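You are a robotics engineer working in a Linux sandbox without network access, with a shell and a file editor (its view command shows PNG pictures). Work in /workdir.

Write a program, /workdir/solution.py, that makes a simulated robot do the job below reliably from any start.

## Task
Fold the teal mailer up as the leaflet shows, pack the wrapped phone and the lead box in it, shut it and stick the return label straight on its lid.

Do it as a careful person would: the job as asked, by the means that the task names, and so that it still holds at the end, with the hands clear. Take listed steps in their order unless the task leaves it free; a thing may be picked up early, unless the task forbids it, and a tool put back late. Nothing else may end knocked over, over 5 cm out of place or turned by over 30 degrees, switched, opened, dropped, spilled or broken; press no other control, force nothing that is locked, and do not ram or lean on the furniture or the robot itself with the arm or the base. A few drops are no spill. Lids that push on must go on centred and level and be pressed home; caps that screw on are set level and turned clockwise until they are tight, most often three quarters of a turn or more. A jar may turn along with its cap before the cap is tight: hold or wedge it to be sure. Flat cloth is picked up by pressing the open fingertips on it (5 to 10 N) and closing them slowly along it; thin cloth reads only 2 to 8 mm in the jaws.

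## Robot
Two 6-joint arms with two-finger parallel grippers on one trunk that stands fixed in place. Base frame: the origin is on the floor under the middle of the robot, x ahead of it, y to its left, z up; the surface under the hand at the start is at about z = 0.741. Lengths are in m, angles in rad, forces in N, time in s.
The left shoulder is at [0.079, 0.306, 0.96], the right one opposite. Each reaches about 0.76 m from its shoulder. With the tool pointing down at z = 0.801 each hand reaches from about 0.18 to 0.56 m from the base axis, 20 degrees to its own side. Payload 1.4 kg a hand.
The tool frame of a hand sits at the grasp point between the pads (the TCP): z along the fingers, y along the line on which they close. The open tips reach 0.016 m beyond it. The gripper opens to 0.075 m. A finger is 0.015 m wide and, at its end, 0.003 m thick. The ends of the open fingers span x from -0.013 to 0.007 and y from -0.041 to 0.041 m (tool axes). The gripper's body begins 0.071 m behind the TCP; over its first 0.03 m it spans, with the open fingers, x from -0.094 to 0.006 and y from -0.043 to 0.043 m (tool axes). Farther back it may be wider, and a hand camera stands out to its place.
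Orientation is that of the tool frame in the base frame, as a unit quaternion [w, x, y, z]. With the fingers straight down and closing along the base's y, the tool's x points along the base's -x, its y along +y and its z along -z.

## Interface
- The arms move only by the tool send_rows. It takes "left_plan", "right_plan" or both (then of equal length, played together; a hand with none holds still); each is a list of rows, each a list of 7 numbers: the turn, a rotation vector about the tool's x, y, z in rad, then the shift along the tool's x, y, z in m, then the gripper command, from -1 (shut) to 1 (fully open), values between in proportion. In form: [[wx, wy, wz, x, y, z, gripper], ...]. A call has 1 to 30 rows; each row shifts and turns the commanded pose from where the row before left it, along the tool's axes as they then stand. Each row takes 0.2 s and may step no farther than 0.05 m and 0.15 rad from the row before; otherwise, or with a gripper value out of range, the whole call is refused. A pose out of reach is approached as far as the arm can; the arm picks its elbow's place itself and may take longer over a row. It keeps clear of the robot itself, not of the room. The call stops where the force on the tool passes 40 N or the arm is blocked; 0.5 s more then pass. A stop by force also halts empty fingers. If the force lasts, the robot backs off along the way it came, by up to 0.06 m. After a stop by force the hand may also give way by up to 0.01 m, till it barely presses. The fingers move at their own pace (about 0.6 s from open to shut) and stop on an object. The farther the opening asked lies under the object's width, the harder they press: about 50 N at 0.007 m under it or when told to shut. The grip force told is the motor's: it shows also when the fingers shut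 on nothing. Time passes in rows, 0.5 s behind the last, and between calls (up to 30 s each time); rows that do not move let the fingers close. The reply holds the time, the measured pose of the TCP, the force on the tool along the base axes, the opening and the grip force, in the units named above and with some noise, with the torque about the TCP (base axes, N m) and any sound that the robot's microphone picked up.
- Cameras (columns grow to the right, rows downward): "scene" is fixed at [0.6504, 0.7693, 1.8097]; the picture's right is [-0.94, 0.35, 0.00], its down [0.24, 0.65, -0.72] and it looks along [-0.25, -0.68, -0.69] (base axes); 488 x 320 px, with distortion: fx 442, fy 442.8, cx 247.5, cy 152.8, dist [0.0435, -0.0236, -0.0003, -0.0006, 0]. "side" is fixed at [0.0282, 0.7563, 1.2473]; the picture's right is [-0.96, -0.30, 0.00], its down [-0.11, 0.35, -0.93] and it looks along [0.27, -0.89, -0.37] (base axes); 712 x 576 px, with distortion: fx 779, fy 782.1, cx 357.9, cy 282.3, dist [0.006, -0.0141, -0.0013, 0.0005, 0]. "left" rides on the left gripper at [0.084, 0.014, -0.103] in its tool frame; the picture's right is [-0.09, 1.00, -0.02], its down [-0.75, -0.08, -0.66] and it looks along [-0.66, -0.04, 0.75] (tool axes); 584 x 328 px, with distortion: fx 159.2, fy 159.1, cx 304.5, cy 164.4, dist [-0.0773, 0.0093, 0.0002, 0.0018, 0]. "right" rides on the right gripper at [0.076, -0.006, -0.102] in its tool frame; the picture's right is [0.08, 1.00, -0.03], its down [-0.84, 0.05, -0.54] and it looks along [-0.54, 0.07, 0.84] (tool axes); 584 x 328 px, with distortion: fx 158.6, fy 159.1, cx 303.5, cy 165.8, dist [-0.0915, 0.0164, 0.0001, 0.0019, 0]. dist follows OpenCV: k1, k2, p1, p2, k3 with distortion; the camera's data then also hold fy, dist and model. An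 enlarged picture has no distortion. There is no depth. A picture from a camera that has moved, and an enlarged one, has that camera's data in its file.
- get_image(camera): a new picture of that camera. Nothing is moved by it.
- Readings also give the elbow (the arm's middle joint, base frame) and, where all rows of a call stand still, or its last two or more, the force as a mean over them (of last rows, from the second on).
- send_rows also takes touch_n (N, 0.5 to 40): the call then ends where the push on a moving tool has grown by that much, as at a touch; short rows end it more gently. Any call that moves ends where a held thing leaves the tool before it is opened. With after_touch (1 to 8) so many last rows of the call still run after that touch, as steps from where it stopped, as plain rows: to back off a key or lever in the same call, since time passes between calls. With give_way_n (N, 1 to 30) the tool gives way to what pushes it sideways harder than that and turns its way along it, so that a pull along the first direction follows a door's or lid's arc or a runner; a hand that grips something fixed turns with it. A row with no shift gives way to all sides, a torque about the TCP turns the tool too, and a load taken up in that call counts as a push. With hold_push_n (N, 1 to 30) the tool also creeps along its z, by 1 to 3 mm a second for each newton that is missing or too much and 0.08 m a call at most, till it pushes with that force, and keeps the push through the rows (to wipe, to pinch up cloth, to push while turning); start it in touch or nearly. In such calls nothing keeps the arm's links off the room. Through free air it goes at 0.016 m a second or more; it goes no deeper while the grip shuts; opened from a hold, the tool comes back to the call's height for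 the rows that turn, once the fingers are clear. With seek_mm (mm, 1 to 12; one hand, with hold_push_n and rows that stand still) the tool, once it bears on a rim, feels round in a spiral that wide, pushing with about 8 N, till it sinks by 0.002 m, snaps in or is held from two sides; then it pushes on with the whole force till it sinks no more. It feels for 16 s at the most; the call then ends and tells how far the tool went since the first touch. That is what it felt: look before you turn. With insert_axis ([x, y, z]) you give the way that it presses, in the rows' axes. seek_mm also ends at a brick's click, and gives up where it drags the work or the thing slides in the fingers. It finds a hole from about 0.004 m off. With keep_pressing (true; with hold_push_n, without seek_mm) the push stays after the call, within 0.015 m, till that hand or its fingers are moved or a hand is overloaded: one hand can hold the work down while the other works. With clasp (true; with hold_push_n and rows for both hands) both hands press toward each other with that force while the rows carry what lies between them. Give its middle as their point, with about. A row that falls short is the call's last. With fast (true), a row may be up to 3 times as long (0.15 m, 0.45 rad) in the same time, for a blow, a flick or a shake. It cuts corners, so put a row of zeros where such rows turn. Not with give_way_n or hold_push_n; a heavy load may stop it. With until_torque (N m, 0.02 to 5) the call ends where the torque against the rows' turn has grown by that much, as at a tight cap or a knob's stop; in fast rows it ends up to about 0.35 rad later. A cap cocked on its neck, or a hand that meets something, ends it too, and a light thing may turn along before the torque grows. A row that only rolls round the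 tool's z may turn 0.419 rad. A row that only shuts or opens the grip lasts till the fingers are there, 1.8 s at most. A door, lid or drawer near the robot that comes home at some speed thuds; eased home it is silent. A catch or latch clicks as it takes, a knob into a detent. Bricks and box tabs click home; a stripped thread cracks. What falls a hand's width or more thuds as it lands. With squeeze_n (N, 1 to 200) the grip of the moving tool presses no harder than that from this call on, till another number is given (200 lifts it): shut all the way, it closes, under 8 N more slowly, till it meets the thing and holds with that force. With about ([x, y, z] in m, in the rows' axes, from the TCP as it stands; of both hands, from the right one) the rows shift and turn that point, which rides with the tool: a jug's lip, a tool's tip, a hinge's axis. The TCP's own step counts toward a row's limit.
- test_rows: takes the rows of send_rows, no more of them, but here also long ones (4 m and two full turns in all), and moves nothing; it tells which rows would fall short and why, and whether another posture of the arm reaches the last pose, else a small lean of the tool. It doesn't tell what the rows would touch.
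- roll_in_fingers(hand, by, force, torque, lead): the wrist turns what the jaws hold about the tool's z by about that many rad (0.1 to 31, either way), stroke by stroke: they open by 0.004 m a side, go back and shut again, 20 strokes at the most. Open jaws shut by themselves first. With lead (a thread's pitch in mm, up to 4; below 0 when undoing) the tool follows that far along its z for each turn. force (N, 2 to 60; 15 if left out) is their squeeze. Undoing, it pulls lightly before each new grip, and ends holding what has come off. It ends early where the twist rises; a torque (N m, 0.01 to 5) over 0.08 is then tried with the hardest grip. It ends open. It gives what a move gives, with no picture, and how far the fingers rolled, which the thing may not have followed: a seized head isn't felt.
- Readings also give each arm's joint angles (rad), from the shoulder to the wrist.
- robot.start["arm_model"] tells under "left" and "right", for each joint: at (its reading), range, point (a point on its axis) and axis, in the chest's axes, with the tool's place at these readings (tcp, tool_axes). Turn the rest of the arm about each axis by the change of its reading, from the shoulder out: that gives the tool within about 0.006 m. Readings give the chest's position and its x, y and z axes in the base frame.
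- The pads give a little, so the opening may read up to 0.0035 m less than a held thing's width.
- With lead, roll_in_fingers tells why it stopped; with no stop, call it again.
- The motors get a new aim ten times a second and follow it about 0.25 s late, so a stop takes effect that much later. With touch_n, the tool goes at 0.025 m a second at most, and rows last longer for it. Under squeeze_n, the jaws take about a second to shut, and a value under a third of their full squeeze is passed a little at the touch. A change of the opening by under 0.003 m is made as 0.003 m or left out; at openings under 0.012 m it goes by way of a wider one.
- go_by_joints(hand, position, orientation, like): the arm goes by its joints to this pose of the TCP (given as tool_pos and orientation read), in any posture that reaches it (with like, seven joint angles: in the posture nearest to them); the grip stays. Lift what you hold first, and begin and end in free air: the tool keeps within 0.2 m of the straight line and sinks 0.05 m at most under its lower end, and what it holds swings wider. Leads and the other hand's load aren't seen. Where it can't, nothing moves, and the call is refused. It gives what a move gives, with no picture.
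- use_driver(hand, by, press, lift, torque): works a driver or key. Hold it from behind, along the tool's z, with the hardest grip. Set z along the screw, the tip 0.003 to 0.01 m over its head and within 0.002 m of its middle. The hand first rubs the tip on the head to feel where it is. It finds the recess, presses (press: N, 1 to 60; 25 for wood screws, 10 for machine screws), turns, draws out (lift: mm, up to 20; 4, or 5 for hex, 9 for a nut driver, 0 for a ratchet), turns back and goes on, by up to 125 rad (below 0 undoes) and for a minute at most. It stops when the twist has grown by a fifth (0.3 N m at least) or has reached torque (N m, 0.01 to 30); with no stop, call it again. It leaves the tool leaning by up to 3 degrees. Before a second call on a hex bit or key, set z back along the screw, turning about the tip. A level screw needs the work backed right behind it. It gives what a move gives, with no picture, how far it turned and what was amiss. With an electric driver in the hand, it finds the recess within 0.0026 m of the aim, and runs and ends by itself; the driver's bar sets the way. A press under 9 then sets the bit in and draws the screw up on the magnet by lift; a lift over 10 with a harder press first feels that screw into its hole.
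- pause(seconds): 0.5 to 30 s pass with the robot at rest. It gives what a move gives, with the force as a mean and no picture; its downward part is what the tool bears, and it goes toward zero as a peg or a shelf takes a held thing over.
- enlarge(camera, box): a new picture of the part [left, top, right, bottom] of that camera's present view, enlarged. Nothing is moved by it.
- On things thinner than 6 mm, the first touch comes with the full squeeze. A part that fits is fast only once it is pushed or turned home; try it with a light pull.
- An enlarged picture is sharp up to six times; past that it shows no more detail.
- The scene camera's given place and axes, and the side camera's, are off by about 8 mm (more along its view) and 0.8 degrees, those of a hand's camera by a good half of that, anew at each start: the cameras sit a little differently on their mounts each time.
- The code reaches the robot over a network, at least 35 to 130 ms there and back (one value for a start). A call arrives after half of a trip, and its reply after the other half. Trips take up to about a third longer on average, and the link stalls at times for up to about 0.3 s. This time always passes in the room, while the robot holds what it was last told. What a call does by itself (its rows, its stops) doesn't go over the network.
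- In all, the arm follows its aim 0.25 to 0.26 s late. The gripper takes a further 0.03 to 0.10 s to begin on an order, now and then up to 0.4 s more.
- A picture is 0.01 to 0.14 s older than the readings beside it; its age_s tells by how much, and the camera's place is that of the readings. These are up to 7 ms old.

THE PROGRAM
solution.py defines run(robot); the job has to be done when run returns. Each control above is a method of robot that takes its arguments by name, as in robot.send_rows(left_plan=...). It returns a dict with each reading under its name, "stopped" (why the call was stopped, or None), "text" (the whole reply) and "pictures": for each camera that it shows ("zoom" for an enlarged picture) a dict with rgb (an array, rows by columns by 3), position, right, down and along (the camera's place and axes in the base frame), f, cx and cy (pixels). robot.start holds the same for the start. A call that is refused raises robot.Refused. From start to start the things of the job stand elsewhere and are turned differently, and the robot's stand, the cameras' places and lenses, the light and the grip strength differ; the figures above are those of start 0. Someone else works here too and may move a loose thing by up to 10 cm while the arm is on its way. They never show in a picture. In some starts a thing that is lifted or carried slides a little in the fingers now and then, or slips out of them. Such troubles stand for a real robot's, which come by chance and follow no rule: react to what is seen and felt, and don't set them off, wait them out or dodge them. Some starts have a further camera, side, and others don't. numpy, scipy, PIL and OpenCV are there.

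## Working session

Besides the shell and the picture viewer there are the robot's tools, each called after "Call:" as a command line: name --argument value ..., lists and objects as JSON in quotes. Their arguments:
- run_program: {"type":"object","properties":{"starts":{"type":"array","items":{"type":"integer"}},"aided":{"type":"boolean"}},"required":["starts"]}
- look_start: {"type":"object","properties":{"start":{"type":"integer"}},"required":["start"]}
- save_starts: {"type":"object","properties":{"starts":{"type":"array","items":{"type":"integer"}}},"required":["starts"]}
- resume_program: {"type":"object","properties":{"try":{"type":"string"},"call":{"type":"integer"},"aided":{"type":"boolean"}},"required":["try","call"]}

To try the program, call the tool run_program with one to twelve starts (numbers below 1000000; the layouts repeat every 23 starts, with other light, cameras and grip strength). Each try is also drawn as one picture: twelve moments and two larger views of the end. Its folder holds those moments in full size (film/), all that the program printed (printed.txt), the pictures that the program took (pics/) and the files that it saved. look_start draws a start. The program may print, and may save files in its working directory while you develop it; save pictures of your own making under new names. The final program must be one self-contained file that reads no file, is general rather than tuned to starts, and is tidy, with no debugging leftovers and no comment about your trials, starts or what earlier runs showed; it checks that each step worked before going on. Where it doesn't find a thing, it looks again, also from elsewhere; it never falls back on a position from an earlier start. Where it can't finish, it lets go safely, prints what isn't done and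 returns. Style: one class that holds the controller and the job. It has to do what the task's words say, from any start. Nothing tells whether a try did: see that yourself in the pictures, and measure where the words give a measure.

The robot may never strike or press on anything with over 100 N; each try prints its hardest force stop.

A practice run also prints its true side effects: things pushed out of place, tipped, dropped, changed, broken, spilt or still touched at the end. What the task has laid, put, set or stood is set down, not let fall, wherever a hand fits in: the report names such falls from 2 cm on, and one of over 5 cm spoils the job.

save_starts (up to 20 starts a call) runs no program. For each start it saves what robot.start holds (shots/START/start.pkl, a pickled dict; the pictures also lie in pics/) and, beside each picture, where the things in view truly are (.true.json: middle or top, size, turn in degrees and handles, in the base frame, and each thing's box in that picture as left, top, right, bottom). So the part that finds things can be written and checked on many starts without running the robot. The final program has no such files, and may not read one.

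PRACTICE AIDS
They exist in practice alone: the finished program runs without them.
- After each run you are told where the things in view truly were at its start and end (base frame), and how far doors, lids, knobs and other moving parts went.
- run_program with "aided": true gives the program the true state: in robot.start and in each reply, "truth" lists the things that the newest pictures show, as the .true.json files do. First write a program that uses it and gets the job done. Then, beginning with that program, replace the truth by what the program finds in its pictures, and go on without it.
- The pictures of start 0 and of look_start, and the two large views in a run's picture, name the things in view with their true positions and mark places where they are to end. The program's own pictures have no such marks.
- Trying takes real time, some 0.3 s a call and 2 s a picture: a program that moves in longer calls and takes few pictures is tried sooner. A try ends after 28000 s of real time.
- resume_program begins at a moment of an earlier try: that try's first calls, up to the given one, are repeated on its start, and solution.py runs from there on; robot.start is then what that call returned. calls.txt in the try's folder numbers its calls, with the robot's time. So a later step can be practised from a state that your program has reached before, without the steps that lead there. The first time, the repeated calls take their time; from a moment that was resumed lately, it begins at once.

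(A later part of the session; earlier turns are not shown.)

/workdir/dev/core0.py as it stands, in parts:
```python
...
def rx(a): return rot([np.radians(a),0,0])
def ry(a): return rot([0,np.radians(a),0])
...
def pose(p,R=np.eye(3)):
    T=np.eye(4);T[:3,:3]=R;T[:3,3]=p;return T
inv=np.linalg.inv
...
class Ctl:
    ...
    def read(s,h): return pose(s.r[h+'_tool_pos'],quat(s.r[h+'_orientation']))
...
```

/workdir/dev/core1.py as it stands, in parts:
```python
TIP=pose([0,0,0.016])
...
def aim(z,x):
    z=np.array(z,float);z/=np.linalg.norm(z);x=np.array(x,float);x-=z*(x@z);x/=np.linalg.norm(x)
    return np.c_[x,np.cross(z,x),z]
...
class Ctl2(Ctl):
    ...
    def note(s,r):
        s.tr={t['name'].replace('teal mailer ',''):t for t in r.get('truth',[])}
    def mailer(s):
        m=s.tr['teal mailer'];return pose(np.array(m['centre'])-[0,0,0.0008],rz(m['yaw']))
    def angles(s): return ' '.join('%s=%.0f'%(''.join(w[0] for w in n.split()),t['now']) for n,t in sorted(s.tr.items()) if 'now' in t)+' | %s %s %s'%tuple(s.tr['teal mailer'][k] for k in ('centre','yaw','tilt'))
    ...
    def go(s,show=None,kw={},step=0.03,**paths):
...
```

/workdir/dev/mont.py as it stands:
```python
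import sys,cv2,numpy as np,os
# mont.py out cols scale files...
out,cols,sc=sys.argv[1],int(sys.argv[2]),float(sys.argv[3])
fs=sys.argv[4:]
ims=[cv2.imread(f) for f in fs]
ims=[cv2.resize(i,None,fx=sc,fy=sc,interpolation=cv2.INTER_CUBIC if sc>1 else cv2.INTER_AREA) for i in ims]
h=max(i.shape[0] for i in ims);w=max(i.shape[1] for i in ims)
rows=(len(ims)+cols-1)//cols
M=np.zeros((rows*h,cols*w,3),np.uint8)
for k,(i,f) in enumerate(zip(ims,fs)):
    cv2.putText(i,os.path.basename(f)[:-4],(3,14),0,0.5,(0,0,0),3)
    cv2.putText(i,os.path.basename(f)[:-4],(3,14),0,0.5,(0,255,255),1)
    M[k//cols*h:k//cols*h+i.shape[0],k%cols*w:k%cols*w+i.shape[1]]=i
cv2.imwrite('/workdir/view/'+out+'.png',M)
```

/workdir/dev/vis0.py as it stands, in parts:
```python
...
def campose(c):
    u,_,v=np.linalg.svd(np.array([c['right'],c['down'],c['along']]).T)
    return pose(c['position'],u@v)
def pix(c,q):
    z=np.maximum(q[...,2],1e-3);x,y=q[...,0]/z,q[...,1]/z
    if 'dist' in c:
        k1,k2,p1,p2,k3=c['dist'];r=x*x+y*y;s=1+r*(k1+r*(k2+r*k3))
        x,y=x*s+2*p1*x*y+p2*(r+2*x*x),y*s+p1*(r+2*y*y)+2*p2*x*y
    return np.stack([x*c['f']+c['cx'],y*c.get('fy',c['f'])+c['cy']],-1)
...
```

Call:
run_program --starts '[14]' --aided true

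```text
start 14: the program ran to its end; ended at 30 s after 20 calls; force stops 0; side effects: mailer is still touched; picture: runs/011_start14/film.png
truly, at the start (base frame, m): teal mailer middle [0.36, -0.04, 0.737], turned -100.0 degrees; wrapped phone middle [0.601, 0.161, 0.744], turned -140.0 degrees; teal mailer inside top [0.364, -0.041, 0.738], turned -100.0 degrees; lead box middle [0.392, 0.243, 0.745], turned -154.0 degrees; return label middle [0.521, -0.296, 0.811], turned -110.0 degrees; teal mailer left front ear middle [0.297, 0.085, 0.737], turned to -0.0 degrees (shut 90.0, open 0.0); teal mailer right outer wall middle [0.339, -0.159, 0.737], turned to -0.0 degrees (shut 90.0, open 0.0); teal mailer right front ear middle [0.258, -0.137, 0.737], turned to -0.0 degrees (shut 90.0, open 0.0); teal mailer left wall top middle [0.386, 0.109, 0.737], turned to 0.0 degrees (shut 90.0, open 0.0); teal mailer right wall top middle [0.334, -0.189, 0.737], turned to 0.0 degrees (shut 90.0, open 0.0); teal mailer left outer wall middle [0.381, 0.078, 0.737], turned to -0.0 degrees (shut 90.0, open 0.0); teal mailer left inner wall middle [0.391, 0.139, 0.737], turned to 0.0 degrees (shut 90.0, open 0.0); teal mailer front wall middle [0.277, -0.026, 0.737], turned to 0.0 degrees (shut 90.0, open 0.0); teal mailer right inner wall middle [0.329, -0.22, 0.737], turned to 0.0 degrees (shut 90.0, open 0.0); teal mailer right back ear middle [0.423, -0.166, 0.737], turned to 0.0 degrees (shut 90.0, open 0.0); teal mailer back wall middle [0.444, -0.055, 0.737], turned to -0.0 degrees (shut 90.0, open 0.0)
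truly, at the end (base frame, m): teal mailer middle [0.36, -0.041, 0.737], turned -100.0 degrees; wrapped phone middle [0.601, 0.161, 0.744], turned -140.0 degrees; teal mailer inside top [0.364, -0.041, 0.738], turned -100.0 degrees; lead box middle [0.392, 0.243, 0.745], turned -154.0 degrees; return label middle [0.521, -0.296, 0.811], turned -110.0 degrees; teal mailer right inner wall middle [0.329, -0.22, 0.737], turned to 0.0 degrees (shut 90.0, open 0.0); teal mailer right wall top middle [0.334, -0.19, 0.737], turned to -0.0 degrees (shut 90.0, open 0.0); teal mailer left outer wall middle [0.381, 0.078, 0.737], turned to 0.0 degrees (shut 90.0, open 0.0); teal mailer right outer wall middle [0.339, -0.159, 0.737], turned to 0.0 degrees (shut 90.0, open 0.0); teal mailer left wall top middle [0.386, 0.108, 0.737], turned to -0.0 degrees (shut 90.0, open 0.0); teal mailer left front ear middle [0.297, 0.085, 0.737], turned to 0.0 degrees (shut 90.0, open 0.0); teal mailer left back ear middle [0.462, 0.056, 0.737], turned to 0.0 degrees (shut 90.0, open 0.0); teal mailer left inner wall middle [0.391, 0.139, 0.737], turned to -0.0 degrees (shut 90.0, open 0.0); teal mailer right front ear middle [0.258, -0.138, 0.737], turned to -0.0 degrees (shut 90.0, open 0.0); teal mailer right back ear middle [0.423, -0.166, 0.737], turned to 0.0 degrees (shut 90.0, open 0.0); teal mailer front wall middle [0.277, -0.026, 0.737], turned to 0.0 degrees (shut 90.0, open 0.0)
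truly, parts that move: teal mailer left front ear turns from 90 (shut) to 0 (open) degrees: -0 at the start, -0 to -0 on the way, 0 at the end; teal mailer right outer wall turns from 90 (shut) to 0 (open) degrees: -0 at the start, -0 to -0 on the way, 0 at the end; teal mailer right front ear turns from 90 (shut) to 0 (open) degrees: -0 at the start, -0 to -0 on the way, -0 at the end; teal mailer left wall top turns from 90 (shut) to 0 (open) degrees: 0 at the start, 0 to 0 on the way, -0 at the end; teal mailer right wall top turns from 90 (shut) to 0 (open) degrees: 0 at the start, 0 to 0 on the way, -0 at the end; teal mailer left outer wall turns from 90 (shut) to 0 (open) degrees: -0 at the start, -0 to -0 on the way, 0 at the end; teal mailer left inner wall turns from 90 (shut) to 0 (open) degrees: 0 at the start, 0 to 0 on the way, -0 at the end; teal mailer front wall turns from 90 (shut) to 0 (open) degrees: 0 at the start, 0 to 0 on the way, 0 at the end
, 13.1] gap 0.0
a r t6 err [-2.9 -0.2  2.3] dq [-5  0 -4 26 -1  0] F [-2.9, -0.1, 6.3] gap 0.0
212 -3 r t7 err [-1.3 -5.1  2.9] dq [-16 -12   0  21   9  -7] F [0.3, -6.5, 4.3] gap 0.0
     bw=0 fw=0 lbe=0 lfe=0 liw=-0 low=0 lwt=-0 rfe=-0 riw=-0 row=0 rwt=-0 | [0.36, -0.04, 0.737] -100.0 0
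204 -2 r t8 err [-0.5 -6.4  1.7] dq [-17 -12   1  15  13 -11] F [0.0, -6.9, 1.9] gap 0.0
     bw=0 fw=0 lbe=0 lfe=0 liw=-0 low=0 lwt=-0 rbe=-0 riw=-0 row=-0 rwt=0 | [0.36, -0.04, 0.737] -100.0 0
202 6 r t9 err [-3.2 -1.1 -2.5] dq [ 2  1  5  2 17 -4] F [2.3, -0.8, -1.9] gap 0.0
     bw=0 fw=0 lbe=0 lfe=0 liw=-0 low=0 lwt=-0 rfe=0 riw=0 row=-0 rwt=-0 | [0.36, -0.04, 0.737] -100.0 0
200 13 r t10 err [-3.8 -0.7 -1.6] dq [ 1 -1  6  4 13 -3] F [2.0, -1.5, -2.1] gap 0.0
     bw=0 fw=0 lbe=0 lfe=0 liw=-0 low=0 lwt=-0 rfe=0 riw=0 row=-0 rwt=-0 | [0.36, -0.04, 0.737] -100.0 0
198 20 r t11 err [-3.9 -0.8 -2.5] dq [ 0  2  7  1 12 -3] F [2.4, -1.3, -1.9] gap 0.0
     bw=0 fw=0 lbe=0 lfe=0 liw=-0 low=0 lwt=-0 rfe=0 riw=0 row=-0 rwt=-0 | [0.36, -0.04, 0.737] -100.0 0
191 31 r t12 err [-4.2 -0.7 -2.1] dq [ 0  1  8  3 11 -2] F [2.8, -0.3, -2.2] gap 0.0
     bw=0 fw=0 lbe=0 lfe=0 liw=-0 low=0 lwt=-0 rfe=0 riw=0 row=-0 rwt=-0 | [0.36, -0.04, 0.737] -100.0 0
170 31 r t14 err [-3.1 -1.3 -2.2] dq [-3  5  2  7  7 -9] F [1.7, -1.8, -2.0] gap 0.0
     fw=0 lbe=0 lfe=0 liw=-0 low=0 lwt=-0 rbe=0 rfe=0 riw=0 row=-0 rwt=-0 | [0.36, -0.041, 0.737] -100.0 0
150 30 r t15 err [-2.9 -1.1 -1.9] dq [-3  4  5  2  2 -8] F [2.2, -0.9, -1.9] gap 0.0
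     fw=0 lbe=0 lfe=0 liw=-0 low=0 lwt=-0 rbe=0 rfe=0 riw=0 row=-0 rwt=-0 | [0.36, -0.041, 0.737] -100.0 0
135 30 r t17 err [-3.5  0.8 -0.2] dq [ 2 -1  7  4 -2 -3] F [1.9, -1.5, -1.5] gap 0.0
     fw=0 lbe=0 lfe=0 liw=-0 low=0 lwt=-0 rbe=0 rfe=0 riw=0 row=-0 rwt=-0 | [0.36, -0.041, 0.737] -100.0 0
120 35 r t18 err [-3.1 -0.1 -1.2] dq [-1  3  6  1 -4 -5] F [3.2, -1.8, -2.1] gap 0.0
     fw=0 lbe=0 lfe=0 liw=-0 low=0 lwt=-0 rbe=0 rfe=0 riw=0 row=-0 rwt=-0 | [0.36, -0.041, 0.737] -100.0 0
93 45 r t20 err [0.7 0.1 0.8] dq [-1  2 -5  6 -6 -5] F [0.2, -1.4, -2.2] gap 0.0
     fw=0 lbe=0 lfe=0 liw=-0 low=0 lwt=-0 rbe=0 rfe=-0 riw=0 row=-0 rwt=-0 | [0.36, -0.041, 0.737] -100.0 0
170 20 r t24 err [-0.1 -1.6 -1.1] dq [  0   5 -10  16  11  -3] F [-2.2, 1.9, 1.8] gap 0.0
     fw=0 lbe=0 lfe=0 liw=-0 low=0 lwt=-0 rbe=0 rfe=-0 riw=0 row=-0 rwt=-0 | [0.36, -0.041, 0.737] -100.0 0
fw=0 lbe=0 lfe=0 liw=-0 low=0 lwt=-0 rbe=0 rfe=-0 riw=0 row=0 rwt=-0 | [0.36, -0.041, 0.737] -100.0 0
```

```bash
cd /workdir; cat > dev/last.sh <<'E'
#!/bin/bash
# last.sh nlines cols scale
d=$(ls -d /workdir/runs/* | tail -1)
head -${1:-20} $d/printed.txt | cut -c1-260
ls $d/pics/*zoom.png >/dev/null 2>&1 && python3 /workdir/dev/mont.py a ${2:-3} ${3:-1} $d/pics/*zoom.png
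E
chmod +x dev/last.sh; dev/last.sh 18
```

```text
a l t6 err [-3.9  2.4 19. ] dq [ -3 -50   9  51  -6   2] F [-1.2, 4.9, 13.1] gap 0.0
a r t6 err [-2.9 -0.2  2.3] dq [-5  0 -4 26 -1  0] F [-2.9, -0.1, 6.3] gap 0.0
212 -3 r t7 err [-1.3 -5.1  2.9] dq [-16 -12   0  21   9  -7] F [0.3, -6.5, 4.3] gap 0.0
     bw=0 fw=0 lbe=0 lfe=0 liw=-0 low=0 lwt=-0 rfe=-0 riw=-0 row=0 rwt=-0 | [0.36, -0.04, 0.737] -100.0 0
204 -2 r t8 err [-0.5 -6.4  1.7] dq [-17 -12   1  15  13 -11] F [0.0, -6.9, 1.9] gap 0.0
     bw=0 fw=0 lbe=0 lfe=0 liw=-0 low=0 lwt=-0 rbe=-0 riw=-0 row=-0 rwt=0 | [0.36, -0.04, 0.737] -100.0 0
202 6 r t9 err [-3.2 -1.1 -2.5] dq [ 2  1  5  2 17 -4] F [2.3, -0.8, -1.9] gap 0.0
     bw=0 fw=0 lbe=0 lfe=0 liw=-0 low=0 lwt=-0 rfe=0 riw=0 row=-0 rwt=-0 | [0.36, -0.04, 0.737] -100.0 0
200 13 r t10 err [-3.8 -0.7 -1.6] dq [ 1 -1  6  4 13 -3] F [2.0, -1.5, -2.1] gap 0.0
     bw=0 fw=0 lbe=0 lfe=0 liw=-0 low=0 lwt=-0 rfe=0 riw=0 row=-0 rwt=-0 | [0.36, -0.04, 0.737] -100.0 0
198 20 r t11 err [-3.9 -0.8 -2.5] dq [ 0  2  7  1 12 -3] F [2.4, -1.3, -1.9] gap 0.0
     bw=0 fw=0 lbe=0 lfe=0 liw=-0 low=0 lwt=-0 rfe=0 riw=0 row=-0 rwt=-0 | [0.36, -0.04, 0.737] -100.0 0
191 31 r t12 err [-4.2 -0.7 -2.1] dq [ 0  1  8  3 11 -2] F [2.8, -0.3, -2.2] gap 0.0
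     bw=0 fw=0 lbe=0 lfe=0 liw=-0 low=0 lwt=-0 rfe=0 riw=0 row=-0 rwt=-0 | [0.36, -0.04, 0.737] -100.0 0
170 31 r t14 err [-3.1 -1.3 -2.2] dq [-3  5  2  7  7 -9] F [1.7, -1.8, -2.0] gap 0.0
     fw=0 lbe=0 lfe=0 liw=-0 low=0 lwt=-0 rbe=0 rfe=0 riw=0 row=-0 rwt=-0 | [0.36, -0.041, 0.737] -100.0 0
150 30 r t15 err [-2.9 -1.1 -1.9] dq [-3  4  5  2  2 -8] F [2.2, -0.9, -1.9] gap 0.0
     fw=0 lbe=0 lfe=0 liw=-0 low=0 lwt=-0 rbe=0 rfe=0 riw=0 row=-0 rwt=-0 | [0.36, -0.041, 0.737] -100.0 0
```

View /workdir/view/a.png

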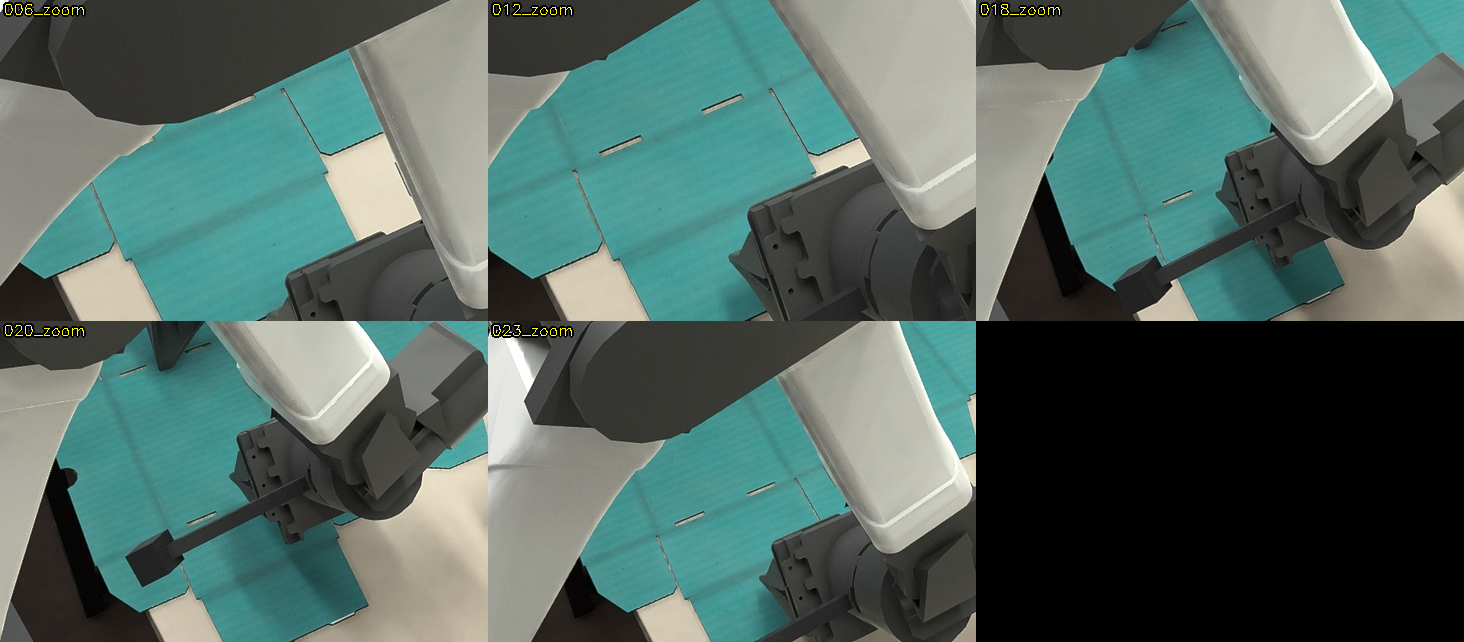

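```bash
cd /workdir/dev; cat >> core1.py <<'E'
    def near(s,h,half=50):
        S=s.robot.start['pictures'][h] if h in s.robot.start['pictures'] else None
        if not hasattr(s,'K'): s.K={}
        if h not in s.K:
            S=s.robot.get_image(camera=h)['pictures'][h];s.K[h]=pix(S,(inv(campose(S))@s.read(h)@TIP)[:3,3])
        u=s.K[h];s.robot.enlarge(camera=h,box=[int(u[0]-half*1.78),int(u[1]-half),int(u[0]+half*1.78),int(u[1]+half)])
_out=open('out.txt','w')
import builtins
def print(*a): builtins.print(*a,file=_out,flush=True)
S=lambda a:np.sin(np.radians(a));C=lambda a:np.cos(np.radians(a))
E
sed -i 's/printed.txt/out.txt/' last.sh
cat > e5.py <<'E'
def run(robot):
    c=Ctl2(robot);M=c.mailer();P=lambda u,v,w,R:M@pose(np.array([u,v,w])/1000,R)
    D=aim([0,0,-1],[0,-1,0])
    c.g={'left':-1,'right':-1}
    L=ry(-15)@D;R=ry(45)@D
    c.go(left=P(-70,0,60,L),right=P(225,0,100,R))
    c.go(left=[P(-70,0,15,L),P(-70,0,-25,L)],step=.01)
    for lean,op,dl in [(45,0,14),(20,0,14),(0,0,14),(45,1,14),(62,1,14),(62,1,8)]:
        c.g['right']=2*op-1;R=ry(lean)@D;print('--',lean,op,dl)
        off=pose([0,0.0387*op,0])
        Q=lambda u,w:P(u,0,w,R)@off
        def r(u,w,step=.005):
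            c.go(right=Q(u,w),show='%d %d'%(u,w),step=step);print('    ',[round(c.tr[k]['now']) for k in ('right outer wall','right wall top','right inner wall')],c.tr['teal mailer']['centre'])
        c.go(right=Q(225,20))
        c.go(right=[Q(219,0+.7*(1-op)*S(lean))],step=.005)
        r(209.4-dl,-1);c.near('right',45)
        r(209.4-dl,10,.001);c.near('right',45)
        c.go(right=Q(235,10))
E
cat core0.py vis0.py core1.py e5.py > ../solution.py
```

```text
(no output)
```

Call:
run_program --starts '[14]' --aided true

```text
start 14: the program ran to its end; ended at 59 s after 45 calls; force stops 0; side effects: mailer is still touched; picture: runs/012_start14/film.png
truly, at the start (base frame, m): teal mailer middle [0.36, -0.04, 0.737], turned -100.0 degrees; wrapped phone middle [0.601, 0.161, 0.744], turned -140.0 degrees; teal mailer inside top [0.364, -0.041, 0.738], turned -100.0 degrees; lead box middle [0.392, 0.243, 0.745], turned -154.0 degrees; return label middle [0.521, -0.296, 0.811], turned -110.0 degrees; teal mailer left front ear middle [0.297, 0.085, 0.737], turned to -0.0 degrees (shut 90.0, open 0.0); teal mailer right outer wall middle [0.339, -0.159, 0.737], turned to -0.0 degrees (shut 90.0, open 0.0); teal mailer right front ear middle [0.258, -0.137, 0.737], turned to -0.0 degrees (shut 90.0, open 0.0); teal mailer left wall top middle [0.386, 0.109, 0.737], turned to 0.0 degrees (shut 90.0, open 0.0); teal mailer right wall top middle [0.334, -0.189, 0.737], turned to 0.0 degrees (shut 90.0, open 0.0); teal mailer left outer wall middle [0.381, 0.078, 0.737], turned to -0.0 degrees (shut 90.0, open 0.0); teal mailer left inner wall middle [0.391, 0.139, 0.737], turned to 0.0 degrees (shut 90.0, open 0.0); teal mailer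 front wall middle [0.277, -0.026, 0.737], turned to 0.0 degrees (shut 90.0, open 0.0); teal mailer right inner wall middle [0.329, -0.22, 0.737], turned to 0.0 degrees (shut 90.0, open 0.0); teal mailer right back ear middle [0.423, -0.166, 0.737], turned to 0.0 degrees (shut 90.0, open 0.0); teal mailer back wall middle [0.444, -0.055, 0.737], turned to -0.0 degrees (shut 90.0, open 0.0)
truly, at the end (base frame, m): teal mailer middle [0.36, -0.041, 0.737], turned -100.0 degrees; wrapped phone middle [0.601, 0.161, 0.744], turned -140.0 degrees; teal mailer inside top [0.364, -0.042, 0.738], turned -100.0 degrees; lead box middle [0.392, 0.243, 0.745], turned -154.0 degrees; return label middle [0.521, -0.296, 0.811], turned -110.0 degrees; teal mailer left outer wall middle [0.381, 0.077, 0.737], turned to 0.0 degrees (shut 90.0, open 0.0); teal mailer right inner wall middle [0.329, -0.22, 0.738], turned to 1.0 degrees (shut 90.0, open 0.0); teal mailer left wall top middle [0.386, 0.108, 0.737], turned to -0.0 degrees (shut 90.0, open 0.0); teal mailer left front ear middle [0.297, 0.085, 0.737], turned to 0.0 degrees (shut 90.0, open 0.0); teal mailer right wall top middle [0.334, -0.19, 0.737], turned to 0.9 degrees (shut 90.0, open 0.0); teal mailer left back ear middle [0.462, 0.056, 0.737], turned to 0.0 degrees (shut 90.0, open 0.0); teal mailer left inner wall middle [0.391, 0.139, 0.737], turned to -0.0 degrees (shut 90.0, open 0.0); teal mailer front wall middle [0.277, -0.026, 0.737], turned to 0.0 degrees (shut 90.0, open 0.0); teal mailer back wall middle [0.444, -0.056, 0.737], turned to 0.0 degrees (shut 90.0, open 0.0); teal mailer right outer wall middle [0.339, -0.159, 0.737], turned to -0.0 degrees (shut 90.0, open 0.0); teal mailer right back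 ear middle [0.423, -0.167, 0.737], turned to 0.0 degrees (shut 90.0, open 0.0)
truly, parts that move: teal mailer left front ear turns from 90 (shut) to 0 (open) degrees: -0 at the start, -0 to -0 on the way, 0 at the end; teal mailer right outer wall turns from 90 (shut) to 0 (open) degrees: -0 at the start, -0 to 7 on the way, -0 at the end; teal mailer right front ear turns from 90 (shut) to 0 (open) degrees: -0 at the start, -0 to -0 on the way, 0 at the end; teal mailer left wall top turns from 90 (shut) to 0 (open) degrees: 0 at the start, 0 to 0 on the way, -0 at the end; teal mailer right wall top turns from 90 (shut) to 0 (open) degrees: 0 at the start, -0.1 to 3.3 on the way, 0.9 at the end; teal mailer left outer wall turns from 90 (shut) to 0 (open) degrees: -0 at the start, -0 to -0 on the way, 0 at the end; teal mailer left inner wall turns from 90 (shut) to 0 (open) degrees: 0 at the start, 0 to 0 on the way, -0 at the end; teal mailer front wall turns from 90 (shut) to 0 (open) degrees: 0 at the start, 0 to 0 on the way, 0 at the end
```

```bash
cd /workdir; dev/last.sh 40 4 0.75
```

```text
-- 45 0 14
195 -1 r t10 err [ -5.6 -13.3   1.1] dq [-32 -21   4  42  42 -26] F [-1.1, -11.9, 5.2] gap 0.0
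     [0, 0, 0] [0.36, -0.04, 0.737]
195 10 r t13 err [ -6.1 -12.5  -8.3] dq [-20   0  10   3  60 -17] F [0.1, -8.6, -1.1] gap 0.0
     [0, 0, 0] [0.36, -0.04, 0.737]
-- 20 0 14
195 -1 r t19 err [ -8.5 -20.8  -0.2] dq [-30  -2 -14  67  70 -28] F [-2.5, -8.2, 10.4] gap 0.0
     [0, 0, 0] [0.36, -0.04, 0.737]
195 10 r t22 err [ 1.9 -3.4 -1.1] dq [ 3  3 -9  5 24  0] F [-0.2, -0.6, -2.2] gap 0.0
     [0, 0, 0] [0.36, -0.041, 0.737]
-- 0 0 14
195 -1 r t28 err [ -3.8 -14.6  -0.5] dq [-12   5  -1  22  53 -20] F [-2.5, -4.0, 1.9] gap 0.0
     [0, 0, 0] [0.36, -0.041, 0.737]
195 10 r t31 err [ -3.2 -13.9  -1.2] dq [-10   8  -4  21  53 -16] F [0.7, -3.4, -2.2] gap 0.0
     [2, 3, 3] [0.36, -0.041, 0.737]
-- 45 1 14
195 -1 r t38 err [-1.5 -6.1 -0. ] dq [-12 -13   6  11  21 -12] F [-0.4, -2.2, -0.4] gap 0.0749
     [3, 2, 2] [0.36, -0.041, 0.737]
195 10 r t41 err [-0.6 -2.3 -2.6] dq [-3  6 -4  5 13  0] F [-0.7, -0.3, -3.1] gap 0.0749
     [7, 3, 3] [0.36, -0.041, 0.737]
-- 62 1 14
195 -1 r t47 err [  0.  -13.5   0.6] dq [-38 -22   5  19  36  -8] F [-2.5, -12.0, 3.5] gap 0.0749
     [0, 1, 1] [0.36, -0.041, 0.737]
195 10 r t50 err [ -1.3 -12.2 -10.2] dq [-26   3   3 -12  57  -4] F [-0.5, -8.7, -1.5] gap 0.0749
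     [0, 1, 1] [0.36, -0.041, 0.737]
-- 62 1 8
201 -1 r t55 err [-2.  -3.2  1.4] dq [-11 -12   8   9  11   1] F [1.4, -3.9, -0.6] gap 0.0749
     [2, 1, 1] [0.36, -0.041, 0.737]
201 10 r t58 err [-4.8  1.2 -2. ] dq [  1  -1  17 -10   6   9] F [0.9, -1.7, -3.3] gap 0.0749
     [5, 2, 2] [0.36, -0.041, 0.737]
```

View /workdir/view/a.png

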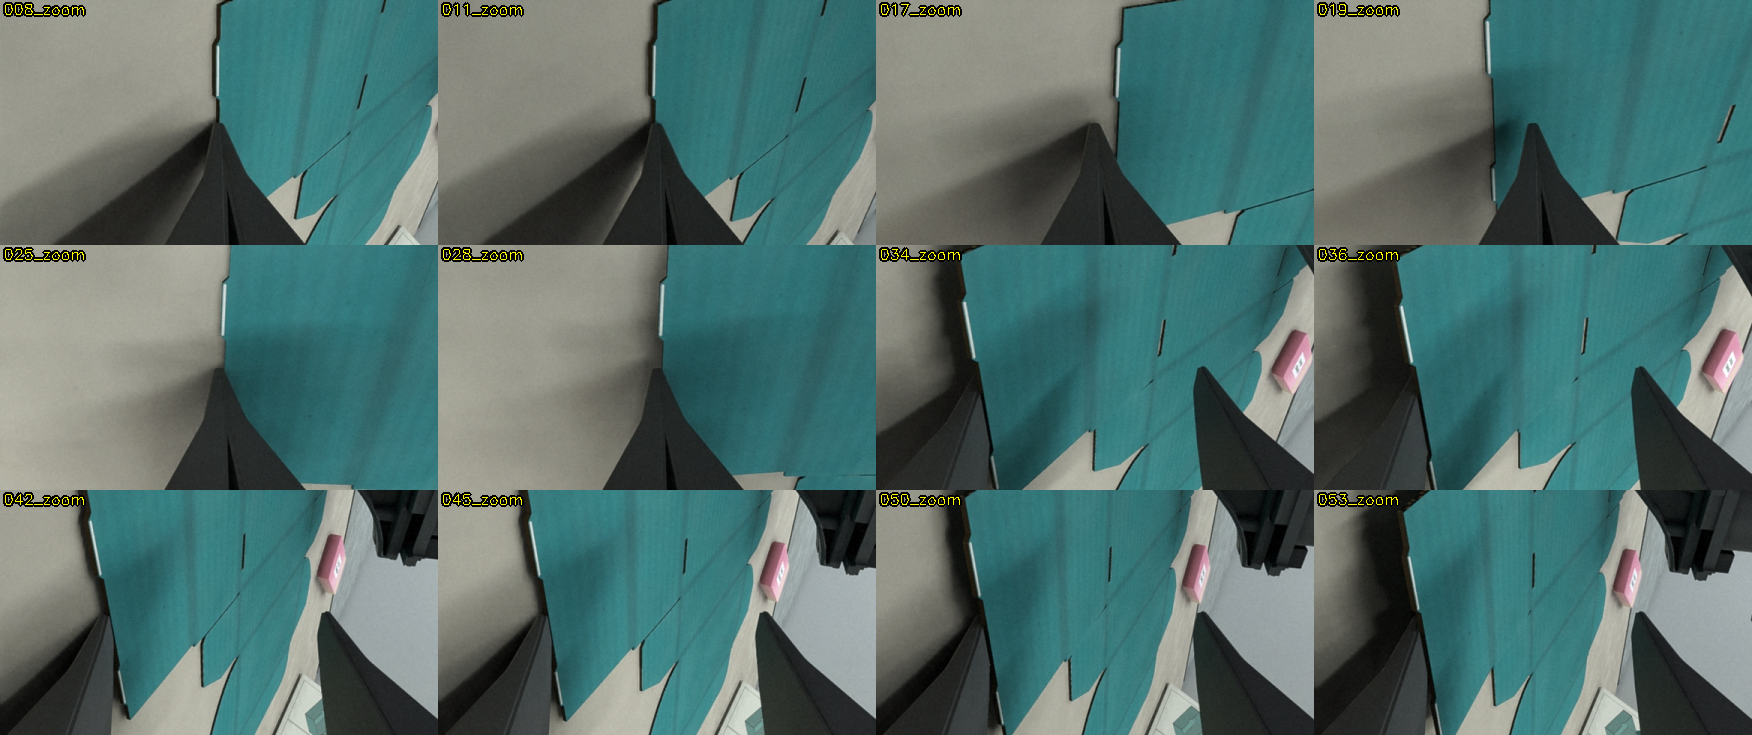

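```bash
cd /workdir/dev; cat > e6.py <<'E'
def run(robot):
    c=Ctl2(robot);M=c.mailer();P=lambda u,v,w,R:M@pose(np.array([u,v,w])/1000,R)
    D=aim([0,0,-1],[0,-1,0])
    c.g={'left':-1,'right':-1}
    L=ry(-20)@D;R=D
    c.go(left=P(-75,0,60,L),right=P(220,0,100,R))
    c.go(left=[P(-75,0,15,L),P(-75,0,-25,L)],right=P(219,0,20,R),step=.01)
    def r(u,w,lean=0,step=.005):
        c.go(right=P(u,0,w,ry(lean)@D),show='%d %d'%(u,w),step=step);print('    ',[c.tr[k]['now'] for k in ('right outer wall','right wall top','right inner wall')],c.tr['teal mailer']['centre'])
    r(219,0);r(196,-.5);r(195,10,0,.001);r(188,25,0,.002);c.near('right',70);r(175,35,10,.003);c.near('right',70);r(160,35,25);r(140,25,35);c.near('right',70);r(120,30,45);r(160,10,45)
    r(93,40,45);c.near('right',70);r(150,15,45);c.near('right',70)
    for i in range(2): c.note(robot.pause(seconds=5));print(c.angles())
    r(93,40,45);c.note(robot.pause(seconds=5));r(150,15,45)
    r(93,40,40);r(70,38,25);r(150,15,45);c.near('right',70)
    c.go(right=P(200,0,50,ry(30)@D));c.go(right=P(200,-130,100,D))
    F=aim([0,0,-1],[1,0,0])
    def f(v,w,lean=0,step=.005):
        c.go(right=P(75,v,w,rx(lean)@ry(10)@F),show='%d %d'%(v,w),step=step);print('    ',[c.tr[k]['now'] for k in ('front wall','right front ear')],c.tr['teal mailer']['centre'])
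    f(-123,30,0,.03);f(-123,1);f(-100,0.5);f(-99,10,0,.001);f(-94,24,0,.002);c.near('right',70);f(-85,35,0,.003);f(-75,38,10);f(-100,15,25);f(-58,42,10);c.near('right',70);f(-100,15,25)
    f(-58,42,10);f(-35,38,-10);f(-58,42,10);f(-100,15,25)
    f(-58,42,10);f(-35,38,-10);f(-18,24,-20);c.near('right',70);f(-35,38,-10);f(-58,42,10);f(-100,15,25)
    for i in range(2): c.note(robot.pause(seconds=10));print(c.angles())
E
cat core0.py vis0.py core1.py e6.py > ../solution.py
```

```text
(no output)
```

Call:
run_program --starts '[14]' --aided true

```text
start 14: the program ran to its end; ended at 129 s after 55 calls; force stops 0; side effects: mailer is still touched; picture: runs/013_start14/film.png
truly, at the start (base frame, m): teal mailer middle [0.36, -0.04, 0.737], turned -100.0 degrees; wrapped phone middle [0.601, 0.161, 0.744], turned -140.0 degrees; teal mailer inside top [0.364, -0.041, 0.738], turned -100.0 degrees; lead box middle [0.392, 0.243, 0.745], turned -154.0 degrees; return label middle [0.521, -0.296, 0.811], turned -110.0 degrees; teal mailer left front ear middle [0.297, 0.085, 0.737], turned to -0.0 degrees (shut 90.0, open 0.0); teal mailer right outer wall middle [0.339, -0.159, 0.737], turned to -0.0 degrees (shut 90.0, open 0.0); teal mailer right front ear middle [0.258, -0.137, 0.737], turned to -0.0 degrees (shut 90.0, open 0.0); teal mailer left wall top middle [0.386, 0.109, 0.737], turned to 0.0 degrees (shut 90.0, open 0.0); teal mailer right wall top middle [0.334, -0.189, 0.737], turned to 0.0 degrees (shut 90.0, open 0.0); teal mailer left outer wall middle [0.381, 0.078, 0.737], turned to -0.0 degrees (shut 90.0, open 0.0); teal mailer left inner wall middle [0.391, 0.139, 0.737], turned to 0.0 degrees (shut 90.0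, open 0.0); teal mailer front wall middle [0.277, -0.026, 0.737], turned to 0.0 degrees (shut 90.0, open 0.0); teal mailer right inner wall middle [0.329, -0.22, 0.737], turned to 0.0 degrees (shut 90.0, open 0.0); teal mailer right back ear middle [0.423, -0.166, 0.737], turned to 0.0 degrees (shut 90.0, open 0.0); teal mailer back wall middle [0.444, -0.055, 0.737], turned to -0.0 degrees (shut 90.0, open 0.0)
truly, at the end (base frame, m): teal mailer middle [0.365, -0.044, 0.737], turned -97.0 degrees; wrapped phone middle [0.601, 0.161, 0.744], turned -140.0 degrees; teal mailer inside top [0.369, -0.045, 0.738], turned -97.0 degrees; lead box middle [0.392, 0.243, 0.745], turned -154.0 degrees; return label middle [0.521, -0.296, 0.811], turned -110.0 degrees; teal mailer left outer wall middle [0.38, 0.075, 0.737], turned to 0.0 degrees (shut 90.0, open 0.0); teal mailer right front ear middle [0.268, -0.146, 0.737], turned to 0.0 degrees (shut 90.0, open 0.0); teal mailer left wall top middle [0.384, 0.106, 0.737], turned to 0.0 degrees (shut 90.0, open 0.0); teal mailer left front ear middle [0.296, 0.078, 0.737], turned to 0.0 degrees (shut 90.0, open 0.0); teal mailer front wall middle [0.281, -0.034, 0.737], turned to 0.7 degrees (shut 90.0, open 0.0); teal mailer left back ear middle [0.462, 0.057, 0.737], turned to 0.0 degrees (shut 90.0, open 0.0); teal mailer left inner wall middle [0.388, 0.136, 0.737], turned to -0.0 degrees (shut 90.0, open 0.0); teal mailer back wall middle [0.449, -0.055, 0.737], turned to 0.0 degrees (shut 90.0, open 0.0); teal mailer right outer wall middle [0.349, -0.164, 0.737], turned to -0.0 degrees (shut 90.0, open 0.0); teal mailer right wall top middle [0.346, -0.195, 0.737], turned to 0.0 degrees (shut 90.0, open 0.0);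 teal mailer right inner wall middle [0.342, -0.225, 0.737], turned to -0.0 degrees (shut 90.0, open 0.0)
truly, parts that move: teal mailer left front ear turns from 90 (shut) to 0 (open) degrees: -0 at the start, -0 to -0 on the way, 0 at the end; teal mailer right outer wall turns from 90 (shut) to 0 (open) degrees: -0 at the start, -0 to -0 on the way, -0 at the end; teal mailer right front ear turns from 90 (shut) to 0 (open) degrees: -0 at the start, -0 to -0 on the way, 0 at the end; teal mailer left wall top turns from 90 (shut) to 0 (open) degrees: 0 at the start, 0 to 0 on the way, 0 at the end; teal mailer right wall top turns from 90 (shut) to 0 (open) degrees: 0 at the start, 0 to 0 on the way, 0 at the end; teal mailer left outer wall turns from 90 (shut) to 0 (open) degrees: -0 at the start, -0 to -0 on the way, 0 at the end; teal mailer left inner wall turns from 90 (shut) to 0 (open) degrees: 0 at the start, 0 to 0 on the way, -0 at the end; teal mailer front wall turns from 90 (shut) to 0 (open) degrees: 0 at the start, 0 to 0.7 on the way, 0.7 at the end
```

```bash
cd /workdir; dev/last.sh 100 4 0.75 | sed 's/dq \[[^]]*\]//; s/gap.*//' | paste -sd' ' | sed 's/\] \(-\?[0-9]* [0-9-]* r t\)/]\n\1/g'
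```

```text
219 0 r t6 err [-3.9  0.7 -1.1]  F [0.1, -1.6, 1.1]       [-0.0, -0.0, -0.0] [0.36, -0.04, 0.737]
196 0 r t8 err [-10.7 -12.1  -0.3]  F [-3.3, -5.3, 0.8]       [-0.0, 0.0, -0.0] [0.36, -0.04, 0.737]
195 10 r t10 err [0.6 0.2 0.8]  F [-0.7, -0.3, -1.8]       [0.0, -0.0, -0.0] [0.36, -0.04, 0.737]
188 25 r t13 err [0.8 0.  0.6]  F [0.0, -0.4, -2.2]       [0.0, -0.0, -0.0] [0.36, -0.041, 0.737]
175 35 r t15 err [-1.2 -2.1 -0.2]  F [2.2, 0.6, -1.3]       [-0.0, -0.0, -0.0] [0.36, -0.041, 0.737]
160 35 r t16 err [-5.  -4.9 -3.1]  F [-0.2, 0.0, 2.2]       [-0.0, 0.0, -0.0] [0.36, -0.041, 0.737]
140 25 r t18 err [-3.4 -2.7 -2.9]  F [0.4, 0.9, 2.1]       [-0.0, 0.0, -0.0] [0.36, -0.041, 0.737]
120 30 r t20 err [-3.4 -2.3 -3.3]  F [-0.9, 0.7, 2.2]       [-0.0, 0.0, -0.0] [0.36, -0.041, 0.737]
160 10 r t22 err [ 1.8 -1.6 -1.3]  F [-1.9, 1.1, 1.7]       [-0.0, 0.0, -0.0] [0.36, -0.041, 0.737]
93 40 r t26 err [1.3 1.  2. ]  F [0.3, -0.9, -2.6]       [-0.0, 0.0, -0.0] [0.36, -0.041, 0.737]
150 15 r t29 err [ 3.6 -1.8  0. ]  F [-1.3, 0.5, 1.4]       [-0.0, 0.0, -0.0] [0.36, -0.041, 0.737] fw=0 lbe=0 lfe=0 liw=-0 low=0 lwt=-0 rbe=0 rfe=-0 riw=-0 row=-0 rwt=0 | [0.36, -0.041, 0.737] -100.0 0 fw=0 lbe=0 lfe=0 liw=-0 low=0 lwt=-0 rbe=-0 rfe=-0 riw=-0 row=-0 rwt=0 | [0.36, -0.041, 0.737] -100.0 0 93 40 r t44 err [3.2 0.3 1.8]  F [1.0, -0.6, -2.8]       [-0.0, 0.0, -0.0] [0.36, -0.041, 0.737]
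150 15 r t52 err [ 1.5 -1.1  0.1]  F [-1.5, 1.0, 1.5]       [-0.0, 0.0, -0.0] [0.36, -0.041, 0.737]
93 40 r t56 err [0.5 0.6 1.2]  F [0.9, -1.8, -2.5]       [-0.0, -0.0, -0.0] [0.36, -0.041, 0.737]
70 38 r t57 err [1.  1.9 1.4]  F [-3.8, -1.0, 0.4]       [-0.0, -0.0, -0.0] [0.36, -0.041, 0.737]
150 15 r t61 err [ 2.4 -2.4 -0.3]  F [-2.4, 1.3, 1.7]       [-0.0, -0.0, -0.0] [0.36, -0.041, 0.737]
-123 30 r t69 err [ 0.4 -1.  -0.4]  F [-2.4, -2.9, 1.2]       [0.0, -0.0] [0.36, -0.041, 0.737]
-123 1 r t71 err [-3.  -5.  -2.2]  F [0.3, -0.3, 2.3]       [0.0, -0.0] [0.36, -0.041, 0.737]
-100 0 r t72 err [-7.4 -3.2 -1.3]  F [-4.4, -0.7, 0.5]       [0.0, 0.0] [0.364, -0.044, 0.737]
-99 10 r t75 err [-0.9  1.5  1.5]  F [-0.5, -0.2, -2.3]       [0.7, 0.0] [0.365, -0.044, 0.737]
-94 24 r t77 err [-0.3  2.4  1.7]  F [-0.2, 1.0, -2.5]       [0.7, 0.0] [0.365, -0.044, 0.737]
-85 35 r t79 err [-0.3  1.7  2.6]  F [-0.2, 0.1, -1.6]       [0.7, 0.0] [0.365, -0.044, 0.737]
-75 38 r t80 err [-2.6 -2.2  1.6]  F [1.7, 1.8, -1.6]       [0.7, 0.0] [0.365, -0.044, 0.737]
-100 15 r t82 err [-3.1 -6.  -2.7]  F [1.1, 0.1, 1.6]       [0.7, 0.0] [0.365, -0.044, 0.737]
-58 42 r t85 err [ 3.6 -0.1  1.8]  F [-2.4, -1.9, 1.1]       [0.7, 0.0] [0.365, -0.044, 0.737]
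-100 15 r t88 err [-3.  -6.5 -2. ]  F [1.3, -0.6, 1.7]       [0.7, 0.0] [0.365, -0.044, 0.737]
-58 42 r t90 err [ 2.6 -1.1  1. ]  F [-2.0, -2.2, 0.4]       [0.7, 0.0] [0.365, -0.044, 0.737]
-35 38 r t92 err [ 5.7 -0.9  1.4]  F [-2.4, -1.4, 0.6]       [0.7, 0.0] [0.365, -0.044, 0.737]
-58 42 r t93 err [-4.9 -2.5  0.7]  F [1.8, 2.2, -0.8]       [0.7, 0.0] [0.365, -0.044, 0.737]
-100 15 r t96 err [-3.6 -5.  -2.4]  F [1.5, -0.1, 1.6]       [0.7, 0.0] [0.365, -0.044, 0.737]
-58 42 r t98 err [ 1.3 -0.9  1.1]  F [-1.7, -2.4, 0.7]       [0.7, 0.0] [0.365, -0.044, 0.737]
-35 38 r t100 err [ 4.8 -1.   0. ]  F [-1.9, -1.5, 0.2]       [0.7, 0.0] [0.365, -0.044, 0.737]
-18 24 r t102 err [ 3.8 -2.4  0.1]  F [-3.9, -0.9, 0.6]       [0.7, 0.0] [0.365, -0.044, 0.737]
-35 38 r t103 err [-3.5 -2.5  0.5]  F [1.5, 0.6, -1.4]       [0.7, 0.0] [0.365, -0.044, 0.737]
-58 42 r t105 err [-5.6 -3.   0.6]  F [2.0, 1.8, -0.6]       [0.7, 0.0] [0.365, -0.044, 0.737]
-100 15 r t108 err [-4.4 -6.  -2.2]  F [0.4, -0.3, 1.4]       [0.7, 0.0] [0.365, -0.044, 0.737] bw=0 fw=1 lbe=0 lfe=0 liw=-0 low=0 lwt=0 rfe=0 riw=-0 row=-0 rwt=0 | [0.365, -0.044, 0.737] -97.0 0 bw=0 fw=1 lbe=0 lfe=0 liw=-0 low=0 lwt=0 rfe=0 riw=-0 row=-0 rwt=0 | [0.365, -0.044, 0.737] -97.0 0
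```

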